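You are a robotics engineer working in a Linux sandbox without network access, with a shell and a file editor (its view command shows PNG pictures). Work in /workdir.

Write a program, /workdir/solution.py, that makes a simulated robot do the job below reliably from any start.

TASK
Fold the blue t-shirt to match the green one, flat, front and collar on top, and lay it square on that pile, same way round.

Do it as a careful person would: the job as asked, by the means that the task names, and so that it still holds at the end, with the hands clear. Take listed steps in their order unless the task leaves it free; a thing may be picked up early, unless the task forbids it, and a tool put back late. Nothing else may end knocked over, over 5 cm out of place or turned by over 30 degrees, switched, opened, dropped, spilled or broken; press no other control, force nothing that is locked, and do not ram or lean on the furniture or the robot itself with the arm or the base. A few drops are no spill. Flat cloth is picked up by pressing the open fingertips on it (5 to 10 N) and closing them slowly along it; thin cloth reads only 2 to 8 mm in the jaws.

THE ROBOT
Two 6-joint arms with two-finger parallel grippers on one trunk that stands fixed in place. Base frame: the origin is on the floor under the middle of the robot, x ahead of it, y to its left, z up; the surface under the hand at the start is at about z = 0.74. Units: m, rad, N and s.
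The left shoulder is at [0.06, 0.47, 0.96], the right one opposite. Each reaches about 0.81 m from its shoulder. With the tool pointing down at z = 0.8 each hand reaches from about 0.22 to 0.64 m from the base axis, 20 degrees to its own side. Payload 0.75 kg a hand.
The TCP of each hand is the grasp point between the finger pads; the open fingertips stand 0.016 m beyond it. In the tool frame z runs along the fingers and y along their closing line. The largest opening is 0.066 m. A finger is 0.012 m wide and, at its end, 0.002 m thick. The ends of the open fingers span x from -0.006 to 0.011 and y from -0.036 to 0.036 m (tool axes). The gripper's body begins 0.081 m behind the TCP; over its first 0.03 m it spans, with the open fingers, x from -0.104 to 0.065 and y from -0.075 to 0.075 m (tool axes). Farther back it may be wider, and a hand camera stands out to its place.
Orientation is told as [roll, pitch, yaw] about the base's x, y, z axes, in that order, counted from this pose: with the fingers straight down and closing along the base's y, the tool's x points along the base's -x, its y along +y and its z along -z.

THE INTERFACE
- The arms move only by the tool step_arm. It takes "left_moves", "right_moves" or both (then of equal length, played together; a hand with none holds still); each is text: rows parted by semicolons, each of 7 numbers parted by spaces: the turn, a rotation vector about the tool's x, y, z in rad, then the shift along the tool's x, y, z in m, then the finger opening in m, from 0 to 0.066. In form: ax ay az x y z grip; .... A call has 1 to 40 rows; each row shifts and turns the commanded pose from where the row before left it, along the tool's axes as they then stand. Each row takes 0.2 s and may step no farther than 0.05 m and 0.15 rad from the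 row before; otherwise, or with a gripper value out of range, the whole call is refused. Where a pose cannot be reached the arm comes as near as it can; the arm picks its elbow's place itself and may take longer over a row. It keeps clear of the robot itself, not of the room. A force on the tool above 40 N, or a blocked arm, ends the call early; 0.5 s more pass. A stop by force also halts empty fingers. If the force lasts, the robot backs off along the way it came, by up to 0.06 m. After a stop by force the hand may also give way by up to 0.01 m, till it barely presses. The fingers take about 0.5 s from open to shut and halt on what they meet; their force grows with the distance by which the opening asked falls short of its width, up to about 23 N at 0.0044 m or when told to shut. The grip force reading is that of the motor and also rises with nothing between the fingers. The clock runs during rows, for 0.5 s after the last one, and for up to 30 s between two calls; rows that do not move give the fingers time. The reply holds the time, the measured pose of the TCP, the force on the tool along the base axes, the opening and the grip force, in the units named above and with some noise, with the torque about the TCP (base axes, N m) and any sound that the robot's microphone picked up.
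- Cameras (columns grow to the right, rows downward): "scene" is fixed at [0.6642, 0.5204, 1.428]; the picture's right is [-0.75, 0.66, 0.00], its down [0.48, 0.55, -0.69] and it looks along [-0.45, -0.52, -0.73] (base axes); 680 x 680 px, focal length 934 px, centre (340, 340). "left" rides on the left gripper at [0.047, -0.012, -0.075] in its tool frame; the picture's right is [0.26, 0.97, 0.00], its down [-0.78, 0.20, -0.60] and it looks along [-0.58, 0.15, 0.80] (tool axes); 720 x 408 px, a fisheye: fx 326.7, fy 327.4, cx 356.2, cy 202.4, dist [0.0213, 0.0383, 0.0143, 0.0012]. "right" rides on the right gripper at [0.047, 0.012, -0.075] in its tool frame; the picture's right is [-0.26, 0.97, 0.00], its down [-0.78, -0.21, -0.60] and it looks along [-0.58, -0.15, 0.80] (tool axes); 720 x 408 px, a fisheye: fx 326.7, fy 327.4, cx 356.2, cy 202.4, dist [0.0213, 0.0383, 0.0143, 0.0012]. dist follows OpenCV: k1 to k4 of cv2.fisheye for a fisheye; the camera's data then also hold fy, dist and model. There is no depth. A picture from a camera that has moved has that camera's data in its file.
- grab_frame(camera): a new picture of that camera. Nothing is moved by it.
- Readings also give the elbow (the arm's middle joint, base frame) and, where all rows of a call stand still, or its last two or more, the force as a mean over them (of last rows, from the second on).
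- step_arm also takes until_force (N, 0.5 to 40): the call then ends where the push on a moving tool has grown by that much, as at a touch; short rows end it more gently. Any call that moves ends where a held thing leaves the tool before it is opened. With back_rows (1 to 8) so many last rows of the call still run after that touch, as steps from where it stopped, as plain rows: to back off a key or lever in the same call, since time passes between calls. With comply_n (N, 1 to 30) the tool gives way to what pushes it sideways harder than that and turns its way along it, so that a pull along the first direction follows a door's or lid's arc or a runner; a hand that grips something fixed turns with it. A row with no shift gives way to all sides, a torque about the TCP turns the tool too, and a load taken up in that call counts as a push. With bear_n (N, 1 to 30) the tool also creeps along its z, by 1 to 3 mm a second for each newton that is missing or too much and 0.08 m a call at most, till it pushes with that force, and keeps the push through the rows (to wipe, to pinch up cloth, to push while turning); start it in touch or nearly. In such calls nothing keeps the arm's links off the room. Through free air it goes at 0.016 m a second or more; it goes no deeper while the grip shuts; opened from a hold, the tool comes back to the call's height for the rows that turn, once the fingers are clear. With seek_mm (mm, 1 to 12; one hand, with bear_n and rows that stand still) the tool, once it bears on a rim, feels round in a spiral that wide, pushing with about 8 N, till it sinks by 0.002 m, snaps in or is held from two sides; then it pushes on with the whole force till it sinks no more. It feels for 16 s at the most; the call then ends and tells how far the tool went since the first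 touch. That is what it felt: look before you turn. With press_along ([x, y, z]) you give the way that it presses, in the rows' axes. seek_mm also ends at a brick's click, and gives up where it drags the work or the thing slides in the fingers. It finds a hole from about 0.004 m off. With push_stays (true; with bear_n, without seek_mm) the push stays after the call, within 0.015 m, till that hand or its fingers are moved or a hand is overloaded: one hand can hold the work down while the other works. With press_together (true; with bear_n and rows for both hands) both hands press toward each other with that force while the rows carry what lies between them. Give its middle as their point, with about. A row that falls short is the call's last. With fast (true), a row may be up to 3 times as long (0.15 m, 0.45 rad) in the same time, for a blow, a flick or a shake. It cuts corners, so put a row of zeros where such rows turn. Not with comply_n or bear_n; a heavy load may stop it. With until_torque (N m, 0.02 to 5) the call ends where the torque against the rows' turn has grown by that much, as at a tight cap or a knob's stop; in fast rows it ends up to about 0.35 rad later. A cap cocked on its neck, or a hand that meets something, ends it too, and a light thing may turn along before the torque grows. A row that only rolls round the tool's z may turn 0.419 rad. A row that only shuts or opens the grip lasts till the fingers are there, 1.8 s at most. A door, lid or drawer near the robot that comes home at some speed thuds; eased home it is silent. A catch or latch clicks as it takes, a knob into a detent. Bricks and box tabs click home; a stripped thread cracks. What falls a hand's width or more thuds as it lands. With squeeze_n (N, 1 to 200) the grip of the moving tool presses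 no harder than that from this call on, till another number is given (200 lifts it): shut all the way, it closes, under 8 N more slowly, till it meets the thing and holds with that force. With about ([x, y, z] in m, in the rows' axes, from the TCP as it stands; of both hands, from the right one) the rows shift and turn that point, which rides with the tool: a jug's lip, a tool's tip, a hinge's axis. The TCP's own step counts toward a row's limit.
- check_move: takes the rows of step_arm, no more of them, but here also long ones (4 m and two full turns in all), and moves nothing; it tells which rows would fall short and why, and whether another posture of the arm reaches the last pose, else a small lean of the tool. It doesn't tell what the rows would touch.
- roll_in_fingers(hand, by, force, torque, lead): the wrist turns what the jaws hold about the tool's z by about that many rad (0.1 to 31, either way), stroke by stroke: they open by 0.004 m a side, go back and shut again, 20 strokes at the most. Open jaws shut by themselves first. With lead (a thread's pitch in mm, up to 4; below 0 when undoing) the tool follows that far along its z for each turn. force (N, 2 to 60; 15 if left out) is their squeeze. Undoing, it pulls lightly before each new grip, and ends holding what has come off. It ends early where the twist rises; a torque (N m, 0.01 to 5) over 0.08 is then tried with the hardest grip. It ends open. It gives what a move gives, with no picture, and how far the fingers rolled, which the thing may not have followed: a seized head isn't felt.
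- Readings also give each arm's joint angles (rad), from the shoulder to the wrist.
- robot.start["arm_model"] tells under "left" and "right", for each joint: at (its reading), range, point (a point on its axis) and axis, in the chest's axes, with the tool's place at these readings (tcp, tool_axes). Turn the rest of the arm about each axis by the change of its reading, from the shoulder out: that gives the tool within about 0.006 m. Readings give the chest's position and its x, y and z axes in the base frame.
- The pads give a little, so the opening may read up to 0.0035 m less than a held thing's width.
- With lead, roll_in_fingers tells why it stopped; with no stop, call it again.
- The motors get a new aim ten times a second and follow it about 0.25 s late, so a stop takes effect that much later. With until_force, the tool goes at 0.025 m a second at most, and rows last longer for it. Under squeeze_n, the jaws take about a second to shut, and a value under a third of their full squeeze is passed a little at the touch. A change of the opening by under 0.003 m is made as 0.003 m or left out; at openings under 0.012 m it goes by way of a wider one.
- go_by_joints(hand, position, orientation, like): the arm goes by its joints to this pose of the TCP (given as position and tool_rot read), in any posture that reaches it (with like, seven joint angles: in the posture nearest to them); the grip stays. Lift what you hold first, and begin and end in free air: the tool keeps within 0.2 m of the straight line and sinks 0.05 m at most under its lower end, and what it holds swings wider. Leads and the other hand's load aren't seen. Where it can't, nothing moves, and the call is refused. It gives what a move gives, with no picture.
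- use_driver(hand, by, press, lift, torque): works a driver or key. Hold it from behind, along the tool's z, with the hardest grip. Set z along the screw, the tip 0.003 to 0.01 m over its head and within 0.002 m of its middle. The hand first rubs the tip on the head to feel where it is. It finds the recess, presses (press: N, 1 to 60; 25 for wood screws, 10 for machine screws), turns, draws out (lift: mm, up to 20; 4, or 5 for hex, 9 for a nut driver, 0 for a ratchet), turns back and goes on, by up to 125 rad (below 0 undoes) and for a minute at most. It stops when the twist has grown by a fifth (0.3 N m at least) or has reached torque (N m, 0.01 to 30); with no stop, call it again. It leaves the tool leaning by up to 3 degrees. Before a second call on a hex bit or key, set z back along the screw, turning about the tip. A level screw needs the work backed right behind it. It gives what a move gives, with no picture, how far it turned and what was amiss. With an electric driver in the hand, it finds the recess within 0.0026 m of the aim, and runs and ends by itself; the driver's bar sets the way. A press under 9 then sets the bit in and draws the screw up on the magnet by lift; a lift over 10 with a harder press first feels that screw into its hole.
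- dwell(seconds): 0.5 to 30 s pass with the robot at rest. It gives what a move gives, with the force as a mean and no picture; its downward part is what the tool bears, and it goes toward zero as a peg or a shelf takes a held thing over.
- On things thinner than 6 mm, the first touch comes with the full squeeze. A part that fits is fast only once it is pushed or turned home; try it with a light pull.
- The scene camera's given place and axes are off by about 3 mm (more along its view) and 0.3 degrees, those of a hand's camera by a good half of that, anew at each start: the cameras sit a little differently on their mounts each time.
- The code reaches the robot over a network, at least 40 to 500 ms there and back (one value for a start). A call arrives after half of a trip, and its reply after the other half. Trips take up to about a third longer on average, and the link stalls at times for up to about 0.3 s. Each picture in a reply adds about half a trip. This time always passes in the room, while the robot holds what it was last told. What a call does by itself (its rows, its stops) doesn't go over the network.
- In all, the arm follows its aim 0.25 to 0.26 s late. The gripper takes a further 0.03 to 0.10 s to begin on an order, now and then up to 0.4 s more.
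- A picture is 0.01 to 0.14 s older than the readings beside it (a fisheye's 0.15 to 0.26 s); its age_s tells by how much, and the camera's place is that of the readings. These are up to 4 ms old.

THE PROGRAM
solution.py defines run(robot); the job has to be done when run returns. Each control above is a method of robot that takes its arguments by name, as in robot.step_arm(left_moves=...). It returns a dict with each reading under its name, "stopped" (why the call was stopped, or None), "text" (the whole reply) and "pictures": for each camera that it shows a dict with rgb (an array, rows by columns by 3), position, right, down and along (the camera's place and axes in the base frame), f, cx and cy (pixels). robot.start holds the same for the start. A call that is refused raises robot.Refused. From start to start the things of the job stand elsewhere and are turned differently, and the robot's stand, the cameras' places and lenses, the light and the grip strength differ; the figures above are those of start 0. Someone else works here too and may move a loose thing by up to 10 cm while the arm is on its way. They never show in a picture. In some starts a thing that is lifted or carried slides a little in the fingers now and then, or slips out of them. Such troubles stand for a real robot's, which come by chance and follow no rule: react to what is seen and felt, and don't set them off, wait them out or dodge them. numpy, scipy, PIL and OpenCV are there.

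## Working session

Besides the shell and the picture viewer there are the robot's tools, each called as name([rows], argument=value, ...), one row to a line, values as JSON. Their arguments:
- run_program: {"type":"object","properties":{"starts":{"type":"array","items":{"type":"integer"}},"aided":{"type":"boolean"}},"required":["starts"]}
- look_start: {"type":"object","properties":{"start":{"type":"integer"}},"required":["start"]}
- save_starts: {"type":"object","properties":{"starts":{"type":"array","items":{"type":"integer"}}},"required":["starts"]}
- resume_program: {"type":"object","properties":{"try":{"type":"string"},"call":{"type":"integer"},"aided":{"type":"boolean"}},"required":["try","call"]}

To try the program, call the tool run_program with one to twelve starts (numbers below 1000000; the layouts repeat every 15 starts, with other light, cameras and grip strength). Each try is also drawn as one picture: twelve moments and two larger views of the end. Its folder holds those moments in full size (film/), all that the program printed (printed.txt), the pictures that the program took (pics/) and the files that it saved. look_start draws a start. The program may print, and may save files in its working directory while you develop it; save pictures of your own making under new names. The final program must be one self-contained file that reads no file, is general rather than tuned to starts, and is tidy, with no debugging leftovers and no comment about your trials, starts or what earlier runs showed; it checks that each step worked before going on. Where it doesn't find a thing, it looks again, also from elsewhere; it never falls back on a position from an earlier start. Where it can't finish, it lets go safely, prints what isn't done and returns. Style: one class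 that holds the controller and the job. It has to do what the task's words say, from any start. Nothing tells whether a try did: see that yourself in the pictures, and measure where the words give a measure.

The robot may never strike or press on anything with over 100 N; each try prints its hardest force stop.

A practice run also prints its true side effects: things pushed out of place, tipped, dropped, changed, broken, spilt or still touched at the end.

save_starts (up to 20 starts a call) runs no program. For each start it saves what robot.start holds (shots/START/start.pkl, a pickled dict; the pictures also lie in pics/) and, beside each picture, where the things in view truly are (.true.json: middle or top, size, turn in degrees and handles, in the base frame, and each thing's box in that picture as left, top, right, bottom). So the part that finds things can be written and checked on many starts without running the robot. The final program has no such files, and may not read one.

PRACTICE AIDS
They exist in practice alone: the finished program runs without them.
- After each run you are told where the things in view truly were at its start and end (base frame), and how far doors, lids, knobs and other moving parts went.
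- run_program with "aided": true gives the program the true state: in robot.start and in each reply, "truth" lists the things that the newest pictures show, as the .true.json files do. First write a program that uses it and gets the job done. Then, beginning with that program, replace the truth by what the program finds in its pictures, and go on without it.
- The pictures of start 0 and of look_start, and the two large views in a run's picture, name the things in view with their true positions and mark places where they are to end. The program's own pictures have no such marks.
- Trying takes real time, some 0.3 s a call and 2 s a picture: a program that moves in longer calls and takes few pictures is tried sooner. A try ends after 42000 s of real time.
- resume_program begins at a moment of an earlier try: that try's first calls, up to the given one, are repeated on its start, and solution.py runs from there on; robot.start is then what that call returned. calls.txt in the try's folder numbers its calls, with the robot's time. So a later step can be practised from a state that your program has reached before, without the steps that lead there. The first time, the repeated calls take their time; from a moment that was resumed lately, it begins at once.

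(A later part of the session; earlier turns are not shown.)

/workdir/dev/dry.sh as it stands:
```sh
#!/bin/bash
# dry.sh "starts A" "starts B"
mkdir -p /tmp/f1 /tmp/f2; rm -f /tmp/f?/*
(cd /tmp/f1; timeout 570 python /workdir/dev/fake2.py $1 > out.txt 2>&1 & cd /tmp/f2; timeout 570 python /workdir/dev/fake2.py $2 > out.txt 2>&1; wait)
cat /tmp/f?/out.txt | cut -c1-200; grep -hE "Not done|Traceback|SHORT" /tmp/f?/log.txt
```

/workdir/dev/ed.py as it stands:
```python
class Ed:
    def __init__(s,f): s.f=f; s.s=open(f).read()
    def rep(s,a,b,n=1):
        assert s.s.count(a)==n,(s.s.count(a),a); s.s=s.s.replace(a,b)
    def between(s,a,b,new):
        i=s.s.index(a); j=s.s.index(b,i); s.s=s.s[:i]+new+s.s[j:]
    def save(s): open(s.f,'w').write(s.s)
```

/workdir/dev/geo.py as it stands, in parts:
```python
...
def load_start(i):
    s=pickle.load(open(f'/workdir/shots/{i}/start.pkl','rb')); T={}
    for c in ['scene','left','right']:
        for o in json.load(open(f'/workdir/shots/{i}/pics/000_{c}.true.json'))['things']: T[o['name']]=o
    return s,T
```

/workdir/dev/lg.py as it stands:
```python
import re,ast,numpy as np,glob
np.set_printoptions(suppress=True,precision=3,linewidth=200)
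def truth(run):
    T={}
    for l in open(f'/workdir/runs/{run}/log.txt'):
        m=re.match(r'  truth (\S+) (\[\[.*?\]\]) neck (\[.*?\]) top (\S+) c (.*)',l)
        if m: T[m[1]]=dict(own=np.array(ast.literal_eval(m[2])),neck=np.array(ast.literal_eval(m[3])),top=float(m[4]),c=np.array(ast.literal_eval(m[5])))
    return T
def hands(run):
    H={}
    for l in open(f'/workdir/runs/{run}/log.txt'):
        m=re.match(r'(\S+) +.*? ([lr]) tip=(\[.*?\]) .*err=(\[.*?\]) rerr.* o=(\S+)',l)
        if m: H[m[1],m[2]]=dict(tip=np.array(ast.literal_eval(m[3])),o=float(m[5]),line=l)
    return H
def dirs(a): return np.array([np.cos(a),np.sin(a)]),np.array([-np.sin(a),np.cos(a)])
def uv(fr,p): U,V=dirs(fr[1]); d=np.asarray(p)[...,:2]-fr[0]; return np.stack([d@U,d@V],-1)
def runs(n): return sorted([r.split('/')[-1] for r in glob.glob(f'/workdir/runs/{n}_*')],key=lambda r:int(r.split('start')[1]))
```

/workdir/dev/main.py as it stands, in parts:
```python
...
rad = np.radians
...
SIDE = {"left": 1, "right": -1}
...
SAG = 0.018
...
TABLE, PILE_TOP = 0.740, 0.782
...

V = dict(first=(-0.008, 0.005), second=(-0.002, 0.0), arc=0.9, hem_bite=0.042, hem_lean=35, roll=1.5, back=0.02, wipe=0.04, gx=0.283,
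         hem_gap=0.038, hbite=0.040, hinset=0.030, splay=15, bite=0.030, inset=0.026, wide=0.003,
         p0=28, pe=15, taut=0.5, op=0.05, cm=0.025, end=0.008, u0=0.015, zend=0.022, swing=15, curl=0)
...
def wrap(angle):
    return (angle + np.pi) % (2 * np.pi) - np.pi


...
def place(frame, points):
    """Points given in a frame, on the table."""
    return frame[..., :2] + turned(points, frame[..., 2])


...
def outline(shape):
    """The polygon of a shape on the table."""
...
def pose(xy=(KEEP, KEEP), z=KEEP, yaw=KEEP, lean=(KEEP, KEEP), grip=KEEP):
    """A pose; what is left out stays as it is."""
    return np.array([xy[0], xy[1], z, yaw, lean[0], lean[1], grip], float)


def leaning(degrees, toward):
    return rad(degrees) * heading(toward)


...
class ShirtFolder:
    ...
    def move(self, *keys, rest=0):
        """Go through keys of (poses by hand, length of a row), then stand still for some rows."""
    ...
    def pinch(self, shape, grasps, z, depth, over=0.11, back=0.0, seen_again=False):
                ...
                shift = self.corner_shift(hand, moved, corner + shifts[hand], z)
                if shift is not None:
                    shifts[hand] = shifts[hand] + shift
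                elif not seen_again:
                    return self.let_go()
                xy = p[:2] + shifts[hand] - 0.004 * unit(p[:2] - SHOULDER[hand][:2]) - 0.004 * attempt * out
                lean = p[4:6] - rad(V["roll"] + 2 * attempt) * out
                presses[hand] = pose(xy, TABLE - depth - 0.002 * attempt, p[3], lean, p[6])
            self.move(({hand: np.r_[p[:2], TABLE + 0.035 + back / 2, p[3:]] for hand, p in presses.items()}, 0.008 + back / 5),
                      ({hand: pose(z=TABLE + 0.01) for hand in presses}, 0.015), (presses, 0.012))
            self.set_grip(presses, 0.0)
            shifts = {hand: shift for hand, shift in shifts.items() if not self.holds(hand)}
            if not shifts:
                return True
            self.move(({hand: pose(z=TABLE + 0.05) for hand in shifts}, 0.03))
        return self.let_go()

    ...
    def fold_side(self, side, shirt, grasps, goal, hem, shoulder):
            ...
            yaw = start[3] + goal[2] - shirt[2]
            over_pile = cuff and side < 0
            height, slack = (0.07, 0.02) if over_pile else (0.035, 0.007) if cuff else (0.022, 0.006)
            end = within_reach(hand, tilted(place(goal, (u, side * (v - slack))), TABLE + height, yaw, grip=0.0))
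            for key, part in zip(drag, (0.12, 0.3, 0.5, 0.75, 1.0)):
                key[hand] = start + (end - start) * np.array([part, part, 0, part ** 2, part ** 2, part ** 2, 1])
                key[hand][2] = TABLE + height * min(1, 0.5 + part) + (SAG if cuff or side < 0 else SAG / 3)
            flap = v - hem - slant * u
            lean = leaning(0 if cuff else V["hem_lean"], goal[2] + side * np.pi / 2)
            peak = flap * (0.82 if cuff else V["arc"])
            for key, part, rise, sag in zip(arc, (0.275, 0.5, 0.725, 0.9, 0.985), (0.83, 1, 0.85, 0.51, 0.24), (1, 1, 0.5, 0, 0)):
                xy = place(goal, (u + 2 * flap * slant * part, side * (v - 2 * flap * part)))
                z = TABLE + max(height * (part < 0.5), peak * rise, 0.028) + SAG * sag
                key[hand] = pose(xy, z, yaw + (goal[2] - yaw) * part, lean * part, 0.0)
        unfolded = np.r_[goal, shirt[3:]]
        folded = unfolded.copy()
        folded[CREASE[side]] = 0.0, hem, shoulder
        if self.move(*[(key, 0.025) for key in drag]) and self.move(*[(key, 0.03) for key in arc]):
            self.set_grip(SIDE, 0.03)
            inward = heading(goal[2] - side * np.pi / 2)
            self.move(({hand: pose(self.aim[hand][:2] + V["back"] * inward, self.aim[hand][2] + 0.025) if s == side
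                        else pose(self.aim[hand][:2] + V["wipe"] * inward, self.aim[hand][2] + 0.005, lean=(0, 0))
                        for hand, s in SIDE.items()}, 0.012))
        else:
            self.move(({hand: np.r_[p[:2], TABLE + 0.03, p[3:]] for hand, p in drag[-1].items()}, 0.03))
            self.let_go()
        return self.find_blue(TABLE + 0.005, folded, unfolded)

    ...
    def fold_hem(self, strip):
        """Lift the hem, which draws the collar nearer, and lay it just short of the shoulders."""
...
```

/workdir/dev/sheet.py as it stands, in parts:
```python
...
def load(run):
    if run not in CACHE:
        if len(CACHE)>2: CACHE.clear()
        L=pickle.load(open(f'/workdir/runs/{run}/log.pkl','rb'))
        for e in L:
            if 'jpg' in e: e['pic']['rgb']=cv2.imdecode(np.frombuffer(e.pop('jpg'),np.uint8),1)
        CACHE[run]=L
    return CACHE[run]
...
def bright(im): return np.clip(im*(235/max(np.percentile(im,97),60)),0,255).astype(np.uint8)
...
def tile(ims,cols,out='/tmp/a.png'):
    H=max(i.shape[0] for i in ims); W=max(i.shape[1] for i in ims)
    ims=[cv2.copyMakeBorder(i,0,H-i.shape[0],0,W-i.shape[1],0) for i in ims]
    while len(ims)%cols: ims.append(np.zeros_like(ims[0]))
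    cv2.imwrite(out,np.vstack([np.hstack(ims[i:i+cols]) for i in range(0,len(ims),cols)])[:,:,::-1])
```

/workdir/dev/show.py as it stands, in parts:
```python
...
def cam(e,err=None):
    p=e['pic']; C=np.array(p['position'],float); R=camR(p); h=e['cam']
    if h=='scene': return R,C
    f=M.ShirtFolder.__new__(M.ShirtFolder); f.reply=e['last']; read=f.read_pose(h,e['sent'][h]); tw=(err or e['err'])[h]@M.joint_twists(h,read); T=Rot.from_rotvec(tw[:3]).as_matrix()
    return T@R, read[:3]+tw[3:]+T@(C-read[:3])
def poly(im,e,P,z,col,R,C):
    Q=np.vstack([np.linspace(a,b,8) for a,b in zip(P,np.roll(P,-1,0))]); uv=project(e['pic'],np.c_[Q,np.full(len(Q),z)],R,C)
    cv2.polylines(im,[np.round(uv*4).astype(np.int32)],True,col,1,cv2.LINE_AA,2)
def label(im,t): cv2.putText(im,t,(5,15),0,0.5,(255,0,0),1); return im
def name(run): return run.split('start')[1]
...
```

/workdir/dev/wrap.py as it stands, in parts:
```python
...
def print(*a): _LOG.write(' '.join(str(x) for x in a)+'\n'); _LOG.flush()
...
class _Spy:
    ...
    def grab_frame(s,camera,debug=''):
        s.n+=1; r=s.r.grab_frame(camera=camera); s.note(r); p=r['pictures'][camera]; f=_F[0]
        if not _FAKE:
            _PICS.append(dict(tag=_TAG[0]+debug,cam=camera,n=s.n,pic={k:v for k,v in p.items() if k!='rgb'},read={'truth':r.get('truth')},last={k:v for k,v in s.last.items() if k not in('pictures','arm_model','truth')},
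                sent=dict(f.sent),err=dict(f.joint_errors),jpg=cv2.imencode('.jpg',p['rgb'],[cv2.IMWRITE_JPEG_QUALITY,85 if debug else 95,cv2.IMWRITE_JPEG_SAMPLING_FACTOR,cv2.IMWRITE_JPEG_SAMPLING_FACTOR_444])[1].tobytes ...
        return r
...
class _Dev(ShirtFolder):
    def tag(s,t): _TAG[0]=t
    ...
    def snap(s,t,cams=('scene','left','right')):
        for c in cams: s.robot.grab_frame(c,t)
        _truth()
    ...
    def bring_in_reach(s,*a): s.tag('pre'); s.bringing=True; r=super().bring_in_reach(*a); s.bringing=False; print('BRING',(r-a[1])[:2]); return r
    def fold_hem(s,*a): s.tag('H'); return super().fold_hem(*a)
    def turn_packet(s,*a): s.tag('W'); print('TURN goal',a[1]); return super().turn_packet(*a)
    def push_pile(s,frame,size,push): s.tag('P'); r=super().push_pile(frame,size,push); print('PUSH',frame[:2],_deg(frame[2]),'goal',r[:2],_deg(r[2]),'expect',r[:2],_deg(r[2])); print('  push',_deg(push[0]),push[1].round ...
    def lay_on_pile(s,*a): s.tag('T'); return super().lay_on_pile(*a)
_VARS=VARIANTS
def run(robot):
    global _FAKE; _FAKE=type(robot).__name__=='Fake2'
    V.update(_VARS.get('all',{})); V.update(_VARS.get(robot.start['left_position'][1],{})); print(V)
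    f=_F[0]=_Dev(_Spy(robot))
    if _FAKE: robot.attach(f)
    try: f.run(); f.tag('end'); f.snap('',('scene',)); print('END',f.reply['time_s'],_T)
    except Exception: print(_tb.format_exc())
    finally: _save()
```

View /tmp/a.png

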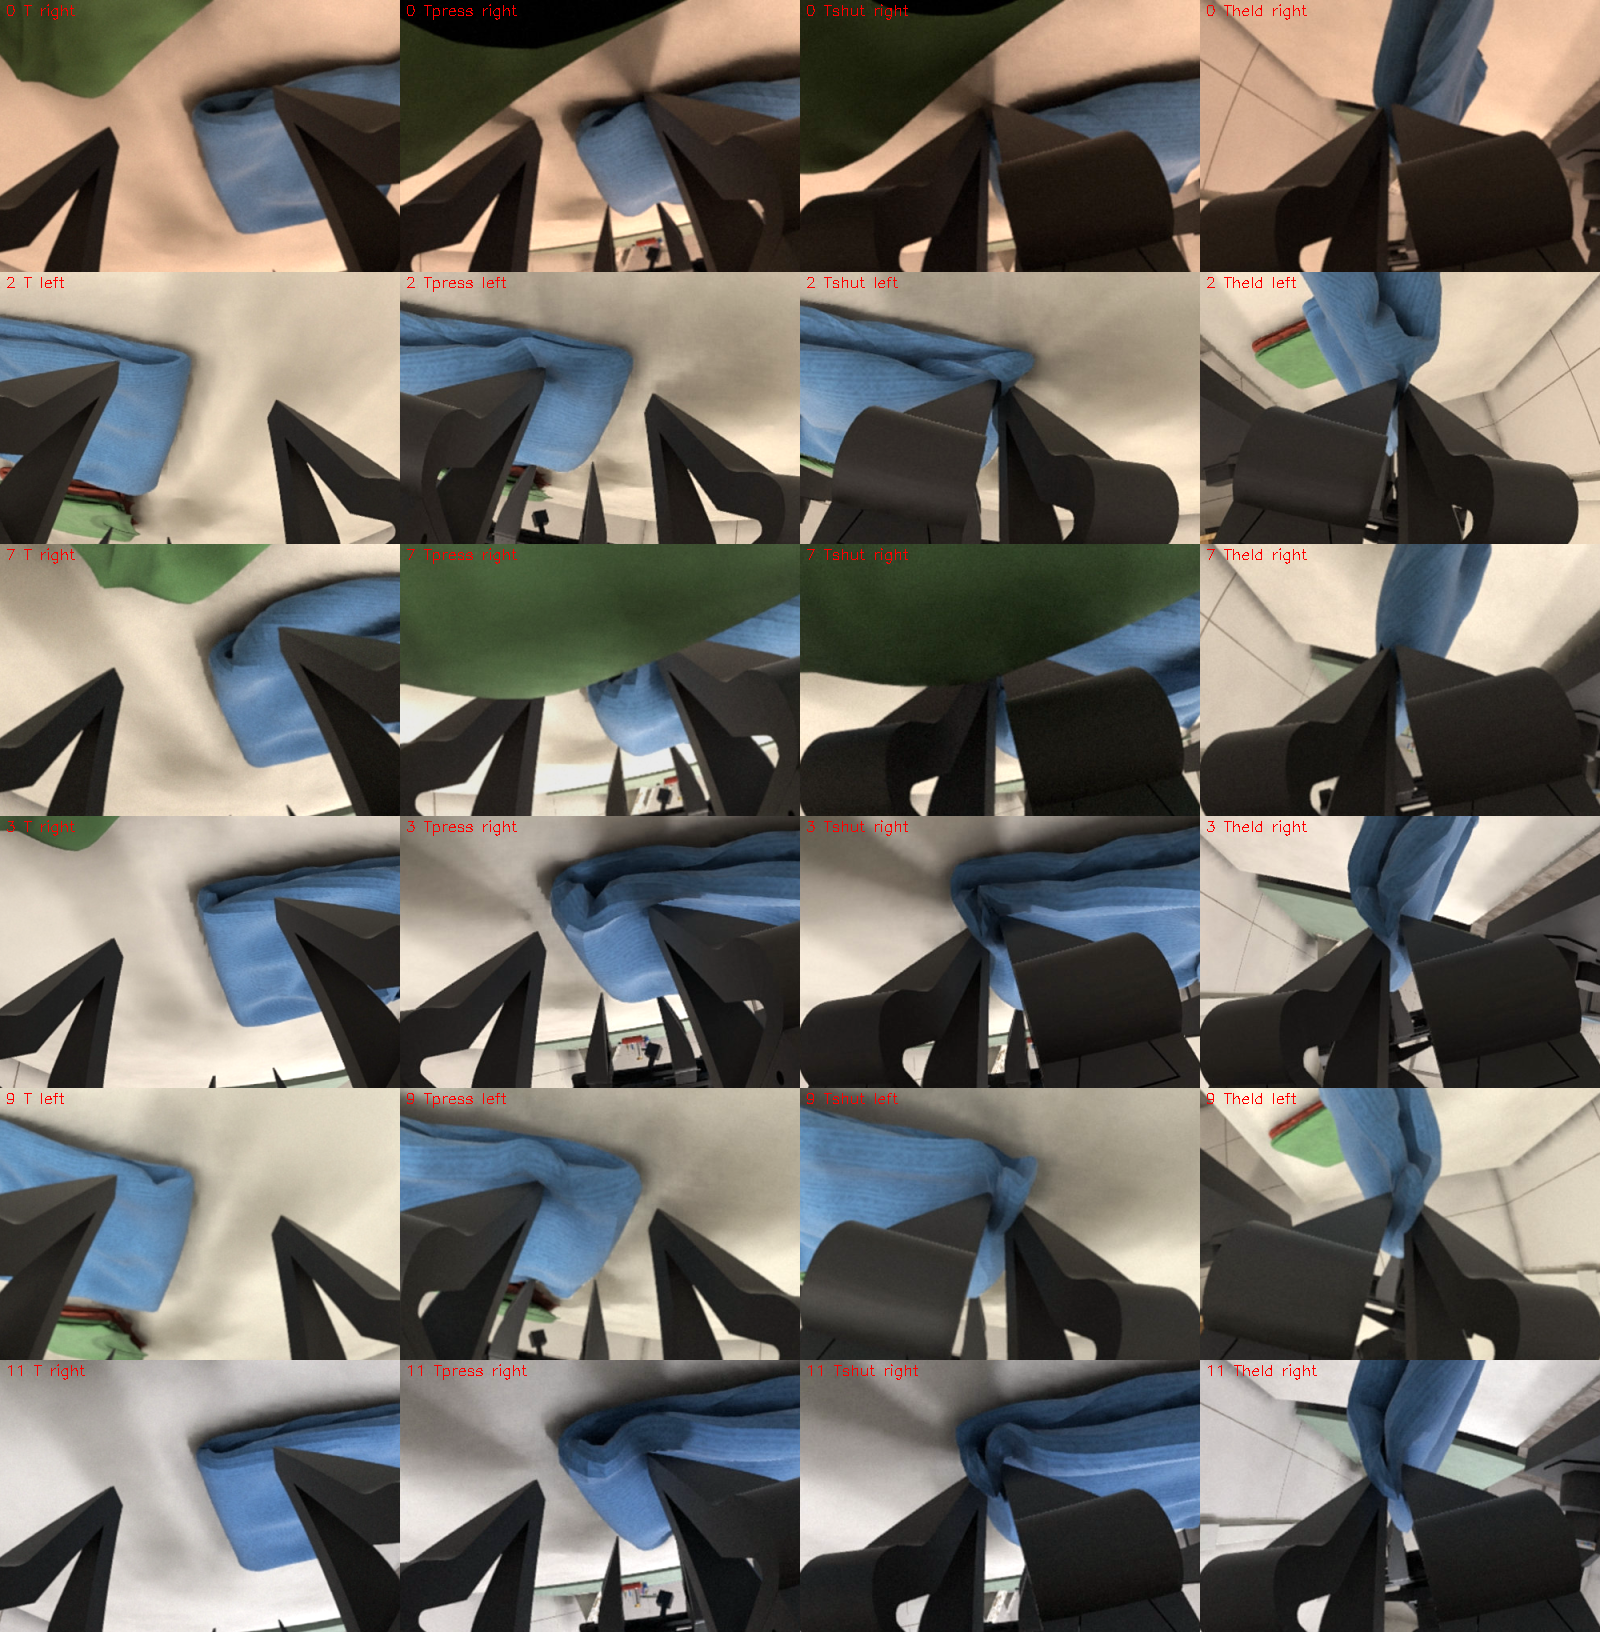

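```bash
cd /workdir/dev; sed -n '/def look/,/def search/p' main.py; python - <<'E'
from show import *
from lg import runs
ims=[]
for r in runs('018'):
    for e in load(r):
        if 'corner' in e and e['tag']=='T':
            k=e['corner']; im=bright(e['pic']['rgb']); R,C=cam(e); P=M.outline(k['shape']); poly(im,e,P,k['z'],(255,0,0),R,C)
            if k['shift'] is not None: poly(im,e,P+k['shift'],k['z'],(255,255,0),R,C)
            ims.append(label(im[:270,180:580].copy(),f"{name(r)} {e['cam'][0]} {np.round(k['shift']*1000)}"))
tile(ims,4)
E
grep -h -E "FIT (H|W) blue" ../runs/018_start{0,7}/log.txt | cut -c1-200
```

```text
    def look(self, camera):
        """A view: each pixel's label, with the camera's place as the motors tell it."""
        picture = self.robot.grab_frame(camera=camera)["pictures"][camera]
        if camera not in self.rays:
            self.rays[camera] = self.pixel_rays(picture)
        view = {"camera": camera, "place": np.array(picture["position"], float),
                "axes": np.array([picture["right"], picture["down"], picture["along"]], float).T}
        if camera in SIDE:
            read = self.read_pose(camera, self.sent[camera])
            view["tip"], view["twists"] = read[:3], joint_twists(camera, read)
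        image = cv2.GaussianBlur(picture["rgb"], (0, 0), 0.8).astype(np.float32) + 1
        spots, _ = self.on_plane(view, self.rays[camera][::6, ::6].reshape(-1, 3), TABLE)
        colours = image[::6, ::6].reshape(-1, 3)
        on_table = (np.abs(spots[:, 0] - 0.55) < 0.32) & (np.abs(spots[:, 1]) < 0.6)
        colours = colours[on_table] if on_table.sum() > 100 else colours
        pale = colours.min(1)
        image /= np.median(colours[pale >= 0.8 * np.percentile(pale, 98)], axis=0)
        red, green, blue = np.moveaxis(image, -1, 0)
        bright = image.max(-1)
        labels = np.where((bright > 0.42) | ((red > 1.6 * green) & (red > 0.2)), OTHER, HIDDEN).astype(np.uint8)
        labels[(blue > 1.45 * red) & (bright > 0.25)] = BLUE
        labels[(green > 1.18 * red) & (green > 1.2 * blue) & (bright > 0.2)] = GREEN
        printed = ((red > 1.9 * blue) & (green > 1.6 * blue) & (green > 0.45)).astype(np.uint8)
        labels[cv2.dilate(cv2.erode(printed, np.ones((5, 5))), np.ones((35, 35))) > 0] = HIDDEN
        view["labels"] = cv2.medianBlur(labels, 3)
        return view

    @staticmethod
    def pixel_rays(picture):
        height, width = picture["rgb"].shape[:2]
        columns, rows = np.meshgrid(np.arange(width), np.arange(height))
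        flat = np.stack([(columns - picture["cx"]) / picture["f"],
                         (rows - picture["cy"]) / picture.get("fy", picture["f"])], -1)
        if picture.get("model") == "fisheye":
            flat = cv2.fisheye.undistortPoints(flat, np.eye(3), np.array(picture["dist"], float))
        rays = np.dstack([flat, np.ones((height, width))])
        return rays / np.linalg.norm(rays, axis=-1, keepdims=True)

    def on_plane(self, view, rays, z, joint_errors=None):
        """Where a view's rays meet a level plane, and the sine of their slope."""
        origin, axes = view["place"], view["axes"]
        if view["camera"] in SIDE:
            twist = (joint_errors or self.joint_errors)[view["camera"]] @ view["twists"]
            turn = Rotation.from_rotvec(twist[:3]).as_matrix()
            origin, axes = view["tip"] + twist[3:] + turn @ (origin - view["tip"]), turn @ axes
        rays = rays @ axes.T
        slope = np.maximum(-rays[:, 2], 0.02)
        return origin[:2] + rays[:, :2] * ((origin[2] - z) / slope)[:, None], slope

    def edge_rays(self, view, colour):
        """The rays to the rim of a colour, except where the robot or the print makes that rim."""
        labels = view["labels"]
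        patch = cv2.morphologyEx((labels == colour).astype(np.uint8), cv2.MORPH_OPEN, np.ones((5, 5)))
        rim = cv2.morphologyEx(patch, cv2.MORPH_GRADIENT, cv2.getStructuringElement(cv2.MORPH_CROSS, (3, 3)))
        hidden = cv2.morphologyEx((labels == HIDDEN).astype(np.uint8), cv2.MORPH_OPEN, np.ones((5, 5)))
        return self.rays[view["camera"]][(rim > 0) & (cv2.dilate(hidden, np.ones((9, 9))) == 0)]

    def edge_points(self, views, colour, z):
        """The rim of a colour on the table, one point to a small cell."""
        points = [np.zeros((0, 2))]
        for view in views:
            spots, slope = self.on_plane(view, self.edge_rays(view, colour), z)
            spots = spots[slope > 0.6]
            points.append(spots[np.unique(np.round(spots / 0.004), axis=0, return_index=True)[1]])
        return np.vstack(points)

    def search(self, views, colour, z, shape, sweep):
FIT H blue 2 0.87 fr=[0.144, 0.005] 4.1 cuts=[219.0, 103.0, 105.0, 228.0, 116.0, 102.0] box=[0.48, 0.027] 6.4 [0.226, 0.213] t=101.1 w=1319 c=100
FIT W blue 2 0.92 fr=[0.42, 0.419] -90.6 cuts=[219.0, 103.0, 105.0, 228.0, 116.0, 102.0] box=[0.415, 0.082] -88.3 [0.226, 0.213] t=117.5 w=1554 c=106
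FIT W blue 2 0.87 fr=[0.701, 0.095] -184.2 cuts=[219.0, 103.0, 105.0, 228.0, 116.0, 102.0] box=[0.365, 0.122] 178.1 [0.226, 0.213] t=133.5 w=1774 c=112
FIT H blue 2 0.96 fr=[0.143, -0.043] 9.1 cuts=[225.0, 115.0, 99.0, 225.0, 102.0, 110.0] box=[0.476, 0.01] 5.7 [0.225, 0.212] t=113.7 w=1393 c=105
FIT W blue 2 0.9 fr=[0.413, 0.386] -87.5 cuts=[225.0, 115.0, 99.0, 225.0, 102.0, 110.0] box=[0.427, 0.049] -90.9 [0.225, 0.212] t=130.7 w=1630 c=111
FIT W blue 2 0.88 fr=[0.714, 0.077] -181.1 cuts=[225.0, 115.0, 99.0, 225.0, 102.0, 110.0] box=[0.377, 0.084] 175.5 [0.225, 0.212] t=146.9 w=1830 c=117Traceback (most recent call last):
  File "<stdin>", line 9, in <module>
TypeError: unsupported operand type(s) for *: 'NoneType' and 'int'
```

View /tmp/a.png

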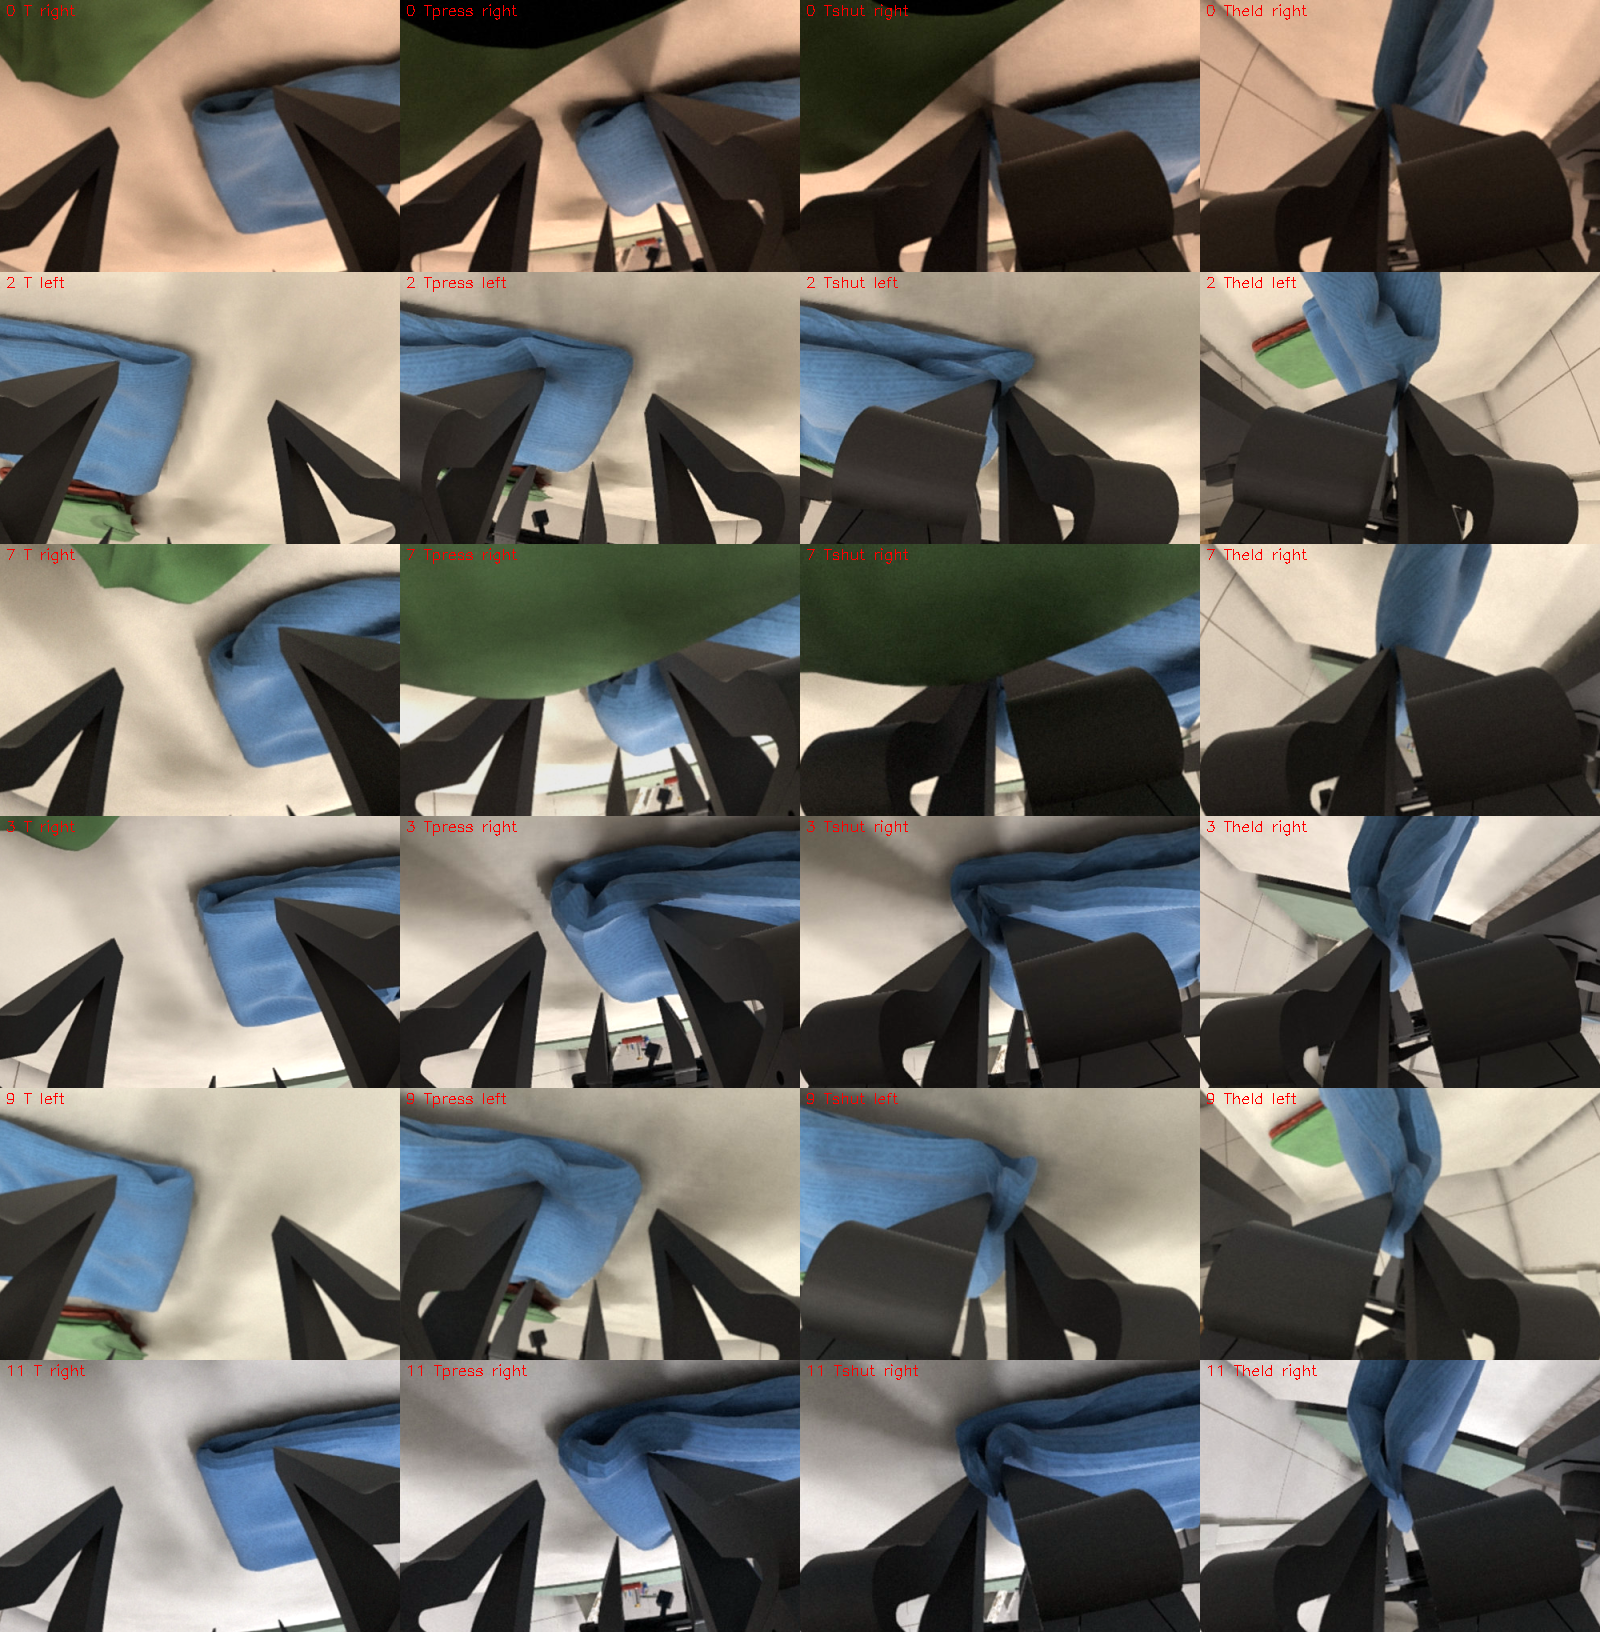

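```bash
cd /workdir/dev; cat > cv.py <<'E'
import sys
from show import *
from lg import runs
ims=[]
for r in runs(sys.argv[1]):
    seen=set()
    for e in load(r):
        if 'corner' in e and e['tag']==sys.argv[2] and e['cam'] not in seen:
            seen.add(e['cam']); k=e['corner']; im=bright(e['pic']['rgb']); R,C=cam(e); P=M.outline(k['shape']); poly(im,e,P,k['z'],(255,0,0),R,C)
            if k['shift'] is not None: poly(im,e,P+k['shift'],k['z'],(255,255,0),R,C)
            ims.append(label(im[:270,160:560].copy(),f"{name(r)} {e['cam'][0]} {None if k['shift'] is None else np.round(k['shift']*1000)}"))
tile(ims,4)
E
python cv.py 018 T; python hemend.py 018
```

```text
0 H meas 226x213 fold [-213. -207.] hem [[-24.0, -37.0], [-23.0, 79.0]] top 43 tips u -56 -51 z 0.781 0.782 o 0.0043 0.0047 
       W meas 226x213 fold [-210. -207.] hem [[-23.0, -38.0], [-26.0, 82.0]] top 34
1 H meas 223x202 fold [-207. -204.] hem [[-16.0, -36.0], [-14.0, 49.0]] top 55 tips u -62 -54 z 0.783 0.783 o 0.003 0.0037 
       W meas 223x202 fold [-206. -202.] hem [[-13.0, -38.0], [-13.0, 49.0]] top 44
2 H meas 214x191 fold [-201. -200.] hem [[5.0, -20.0], [13.0, 66.0]] top 44 tips u -43 -39 z 0.783 0.785 o 0.0078 0.0048 
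       W meas 214x191 fold [-201. -199.] hem [[5.0, -21.0], [10.0, 67.0]] top 42
3 H meas 221x188 fold [-203. -203.] hem [[-7.0, -44.0], [-8.0, 57.0]] top 59 tips u -44 -40 z 0.785 0.782 o 0.0041 0.0036 
       W meas 221x188 fold [-206. -202.] hem [[-4.0, -43.0], [-10.0, 65.0]] top 45
5 H meas 220x184 fold [-210. -206.] hem [[-3.0, -72.0], [-20.0, 23.0]] top 49 tips u -55 -54 z 0.785 0.784 o 0.0064 0.0058 
       W meas 220x184 fold [-208. -208.] hem [[-6.0, -77.0], [-18.0, 23.0]] top 39
6 H meas 227x187 fold [-215. -207.] hem [[-30.0, -1.0], [-29.0, 50.0]] top 47 tips u -58 -51 z 0.783 0.785 o 0.0032 0.0049 
       W meas 227x187 fold [-215. -208.] hem [[-30.0, -3.0], [-30.0, 48.0]] top 40
7 H meas 225x212 fold [-212. -202.] hem [[-17.0, -26.0], [-16.0, 84.0]] top 46 tips u -59 -64 z 0.784 0.783 o 0.0037 0.0048 
       W meas 225x212 fold [-213. -202.] hem [[-16.0, -27.0], [-14.0, 89.0]] top 39
9 H meas 222x198 fold [-203. -203.] hem [[-3.0, -41.0], [-6.0, 49.0]] top 43 tips u -56 -45 z 0.785 0.781 o 0.007 0.0059 
       W meas 222x198 fold [-203. -198.] hem [[-5.0, -40.0], [-8.0, 47.0]] top 37
10 H meas 215x181 fold [-201. -197.] hem [[4.0, -38.0], [6.0, 23.0]] top 48 tips u -50 -37 z 0.785 0.779 o 0.0051 0.007 
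       W meas 215x181 fold [-201. -194.] hem [[4.0, -39.0], [6.0, 21.0]] top 40
11 H meas 223x169 fold [-212. -209.] hem [[-18.0, -13.0], [-18.0, 20.0]] top 42 tips u -49 -46 z 0.788 0.791 o 0.0034 0.0042 
       W meas 223x169 fold [-216. -205.] hem [[-17.0, -16.0], [-17.0, 18.0]] top 32
13 H meas 215x199 fold [-209. -188.] hem [[-0.0, -25.0], [-6.0, 63.0]] top 48 tips u -57 -27 z 0.786 0.782 o 0.0042 0.0044 
       W meas 215x199 fold [-208. -196.] hem [[1.0, -26.0], [-7.0, 67.0]] top 39
14 H meas 223x185 fold [-213. -200.] hem [[-10.0, -28.0], [-11.0, 39.0]] top 41 tips u -60 -56 z 0.785 0.784 o 0.0052 0.007 
       W meas 223x185 fold [-208. -205.] hem [[-8.0, -30.0], [-12.0, 36.0]] top 36
```

View /tmp/a.png

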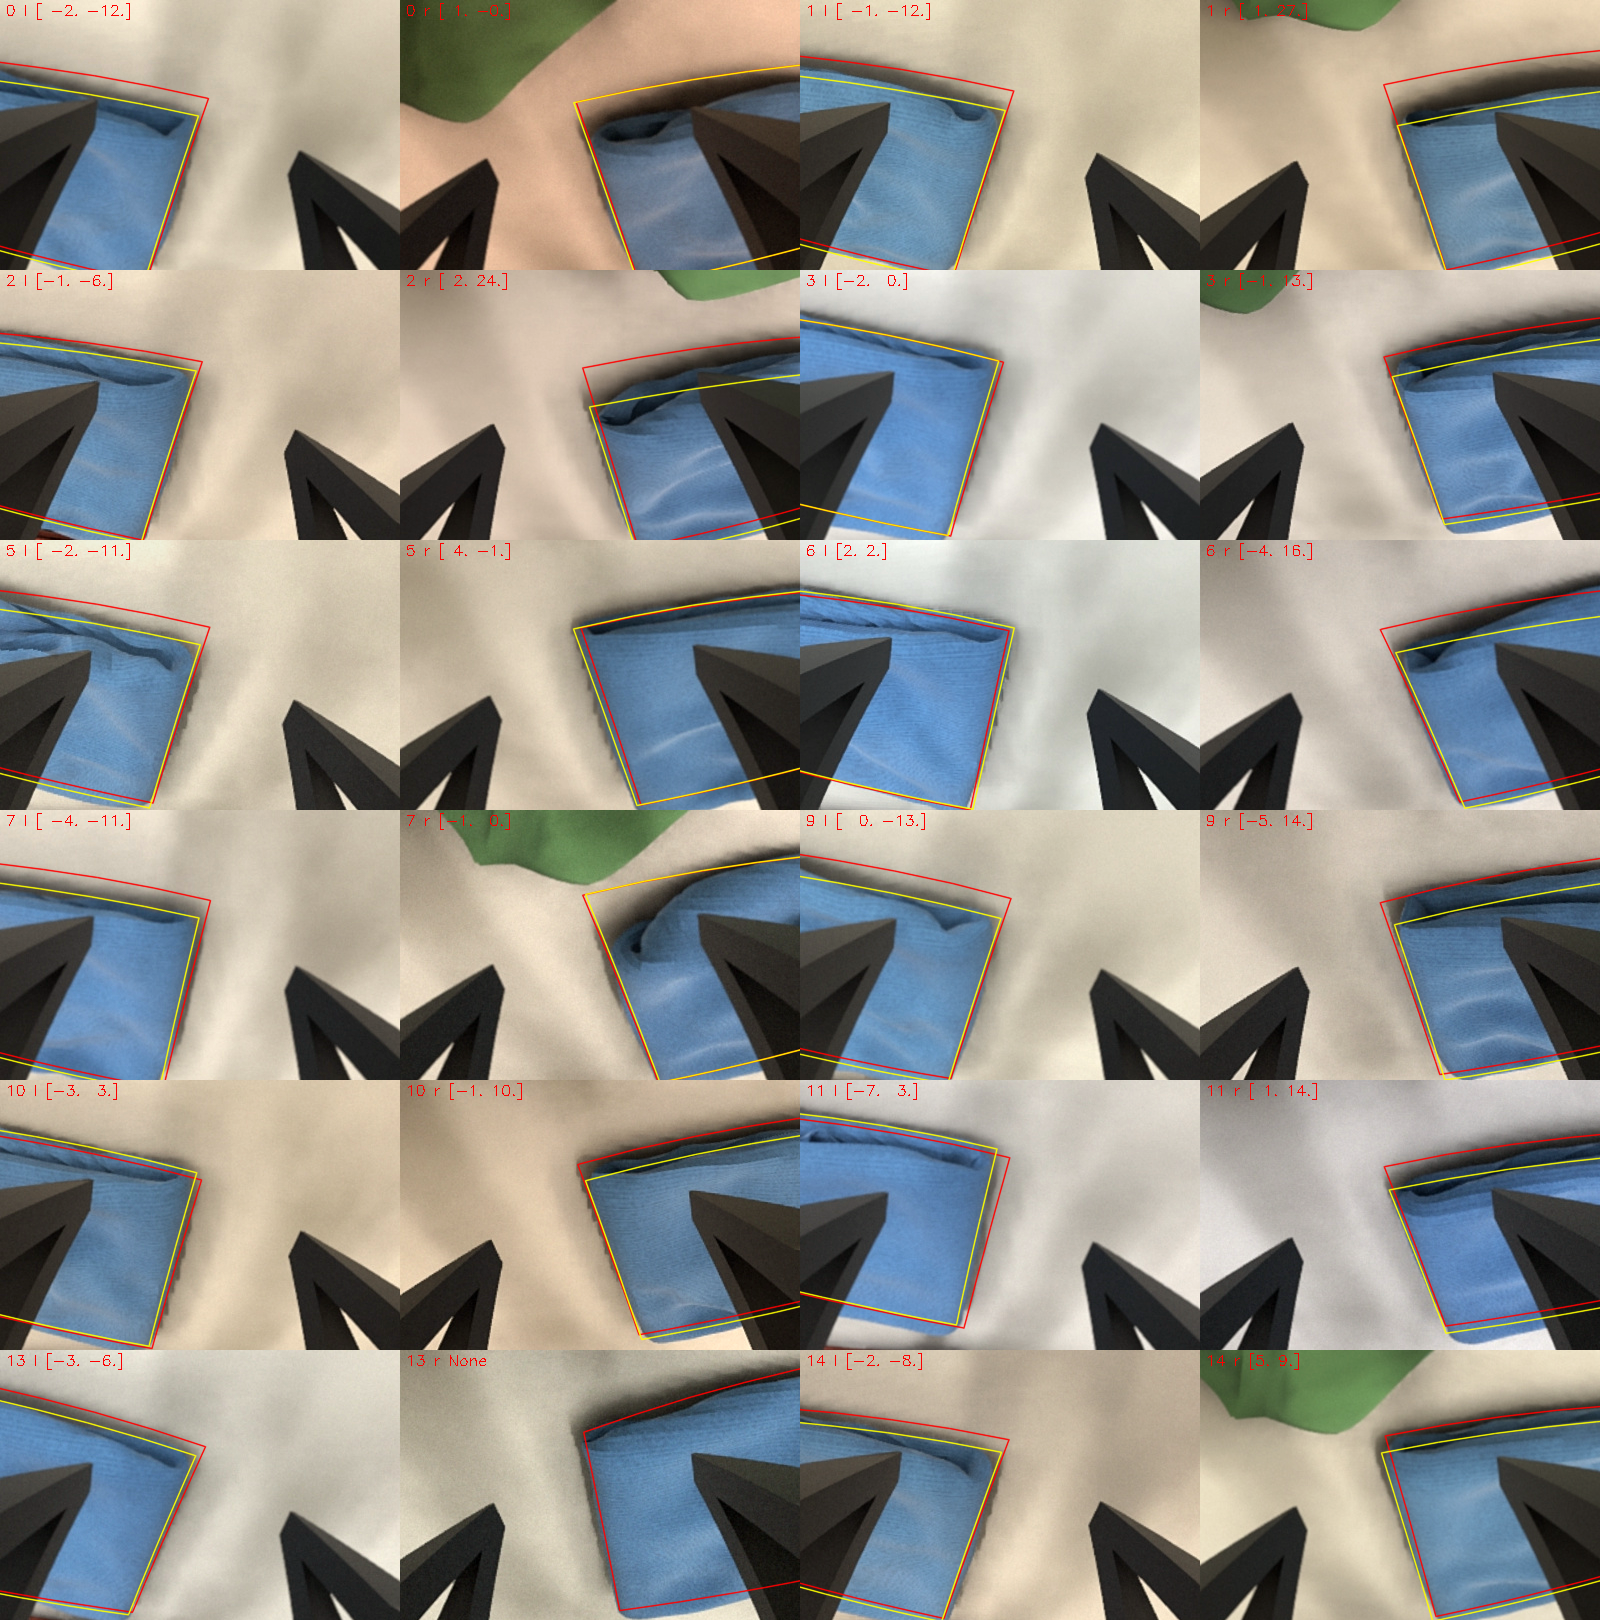

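```bash
cd /workdir/dev; cp main.py main18.py; cat > e10.py <<'E'
from ed import Ed
e=Ed('main.py')
e.rep('back=0.02, wipe=0.04,','back=0.02, hback=0.02, hup=0.025, extra=0, zrel=0.028, prel=0.985,')
e.between('            lean = leaning(0 if cuff else V["hem_lean"]','        unfolded = np.r_[goal','''            last = goal[2] - (0 if cuff else side * rad(V["extra"]))
            lean = leaning(0 if cuff else V["hem_lean"], last + side * np.pi / 2)
            peak = flap * (0.82 if cuff else V["arc"])
            for key, part, rise, sag in zip(arc, (0.275, 0.5, 0.725, 0.9, 0.985), (0.83, 1, 0.85, 0.51, 0.24), (1, 1, 0.5, 0, 0)):
                xy = place(goal, (u + 2 * flap * slant * part, side * (v - 2 * flap * (part if cuff else min(part, V["prel"])))))
                z = TABLE + max(height * (part < 0.5), peak * rise, 0.028 if cuff else V["zrel"]) + SAG * sag
                key[hand] = pose(xy, z, yaw + (last - yaw) * part, lean * part, 0.0)
''')
e.between('            self.move(({hand: pose(self.aim[hand][:2] + V["back"] * inward','        else:\n            self.move(({hand: np.r_[p[:2], TABLE + 0.03','''            self.move(({hand: pose(self.aim[hand][:2] + V["back" if s == side else "hback"] * inward,
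                                   self.aim[hand][2] + (0.025 if s == side else V["hup"])) for hand, s in SIDE.items()}, 0.02))
''')
e.save()
w=Ed('wrap.py')
w.rep("    def fold_hem(s,*a): s.tag('H'); return super().fold_hem(*a)","""    def fold_hem(s,*a):
        s.tag('H')
        if V.get('stop')=='sides':
            s.corner_shift=lambda *b,f=s.corner_shift: f(*b) is None or (b[0]=='right' and s.halt()) or np.zeros(2)
        return super().fold_hem(*a)
    def halt(s): raise RuntimeError('stop')""")
w.rep("V.update(_VARS.get(robot.start['left_position'][1],{}));","V.update(_VARS.get(robot.start['left_position'][1],{})); V.update(_VARS.get(round(float(sum(robot.start['pictures']['scene']['position'])),3),{}));")
w.rep("for c in cams: s.robot.grab_frame(c,t)","for c in (cams if not V.get('stop') else cams[:1] if t in('held','down') else ()): s.robot.grab_frame(c,t)")
w.save()
E
PYTHONPATH=.:$PYTHONPATH python e10.py
python - <<'E'
from geo import load_start
S=[round(float(sum(load_start(i)[0]['pictures']['scene']['position'])),3) for i in range(30)]
print(S,len(set(S)))
open('keys.py','w').write("_K=[.3821,.2256,.2633,.3554,.3826,.1375,.1806,.1555,.245,.2651,.3841,.2657,.2262,.4006,.2509]\n_S=%s\n"%S)
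E
cat > mk.sh <<'E'
#!/bin/bash
cd /workdir/dev; (cat main.py; echo; cat keys.py variants.py wrap.py) > ../solution.py
E
cat > variants.py <<'E'
_A=dict(extra=35); _B=dict(extra=35,zrel=0.045,prel=0.95); _C=dict(hem_bite=0.032); _D=dict(extra=35,hem_bite=0.033,hback=0.04,hup=0.012)
VARIANTS={'all':dict(stop='sides'),_S[0]:_A,_S[1]:_A,_S[2]:_A,_S[15]:_B,_S[16]:_B,_S[17]:_B,_S[9]:_C,_S[8]:_C,_S[12]:_C,_S[24]:_D,_S[23]:_D,_S[27]:_D}
E
./mk.sh; ./dry.sh "0 1 2 15 16 17" "9 8 12 24 23 27"; grep -h "^{" /tmp/f?/log.txt | grep -o "'hem_bite.*'gx"
```

```text
[2.613, 2.456, 2.552, 1.65, 2.608, 1.48, 2.379, 2.223, 2.168, 2.183, 2.571, 2.436, 3.105, 2.682, 2.427, 2.71, 1.804, 1.781, 2.561, 1.305, 2.016, 1.728, 2.319, 2.451, 2.54, 2.205, 2.476, 3.124, 2.521, 1.738] 30
0 time 80 cpu 4
1 time 90 cpu 4
2 time 81 cpu 3
15 time 81 cpu 3
16 time 91 cpu 4
17 time 81 cpu 4
9 time 79 cpu 4
!! 8 t=27.1 low right [ 0.619 -0.002  0.759] 0.744
!! 8 t=27.5 reach right [ 0.615 -0.001  0.739] 0.023 [ 40.  70.  56.  -3. -15. -13.]
8 time 90 cpu 5
12 time 79 cpu 3
24 time 81 cpu 3
23 time 91 cpu 4
27 time 81 cpu 3
Not done: stop
Not done: stop
Not done: stop
Not done: stop
Not done: stop
Not done: stop
Not done: stop
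Not done: stop
Not done: stop
Not done: stop
Not done: stop
Not done: stop
'hem_bite': 0.042, 'hem_lean': 35, 'roll': 1.5, 'back': 0.02, 'hback': 0.02, 'hup': 0.025, 'extra': 35, 'zrel': 0.028, 'prel': 0.985, 'gx
'hem_bite': 0.042, 'hem_lean': 35, 'roll': 1.5, 'back': 0.02, 'hback': 0.02, 'hup': 0.025, 'extra': 35, 'zrel': 0.028, 'prel': 0.985, 'gx
'hem_bite': 0.042, 'hem_lean': 35, 'roll': 1.5, 'back': 0.02, 'hback': 0.02, 'hup': 0.025, 'extra': 35, 'zrel': 0.028, 'prel': 0.985, 'gx
'hem_bite': 0.042, 'hem_lean': 35, 'roll': 1.5, 'back': 0.02, 'hback': 0.02, 'hup': 0.025, 'extra': 35, 'zrel': 0.045, 'prel': 0.95, 'gx
'hem_bite': 0.042, 'hem_lean': 35, 'roll': 1.5, 'back': 0.02, 'hback': 0.02, 'hup': 0.025, 'extra': 35, 'zrel': 0.045, 'prel': 0.95, 'gx
'hem_bite': 0.042, 'hem_lean': 35, 'roll': 1.5, 'back': 0.02, 'hback': 0.02, 'hup': 0.025, 'extra': 35, 'zrel': 0.045, 'prel': 0.95, 'gx
'hem_bite': 0.032, 'hem_lean': 35, 'roll': 1.5, 'back': 0.02, 'hback': 0.02, 'hup': 0.025, 'extra': 0, 'zrel': 0.028, 'prel': 0.985, 'gx
'hem_bite': 0.032, 'hem_lean': 35, 'roll': 1.5, 'back': 0.02, 'hback': 0.02, 'hup': 0.025, 'extra': 0, 'zrel': 0.028, 'prel': 0.985, 'gx
'hem_bite': 0.032, 'hem_lean': 35, 'roll': 1.5, 'back': 0.02, 'hback': 0.02, 'hup': 0.025, 'extra': 0, 'zrel': 0.028, 'prel': 0.985, 'gx
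'hem_bite': 0.033, 'hem_lean': 35, 'roll': 1.5, 'back': 0.02, 'hback': 0.04, 'hup': 0.012, 'extra': 35, 'zrel': 0.028, 'prel': 0.985, 'gx
'hem_bite': 0.033, 'hem_lean': 35, 'roll': 1.5, 'back': 0.02, 'hback': 0.04, 'hup': 0.012, 'extra': 35, 'zrel': 0.028, 'prel': 0.985, 'gx
'hem_bite': 0.033, 'hem_lean': 35, 'roll': 1.5, 'back': 0.02, 'hback': 0.04, 'hup': 0.012, 'extra': 35, 'zrel': 0.028, 'prel': 0.985, 'gx
```

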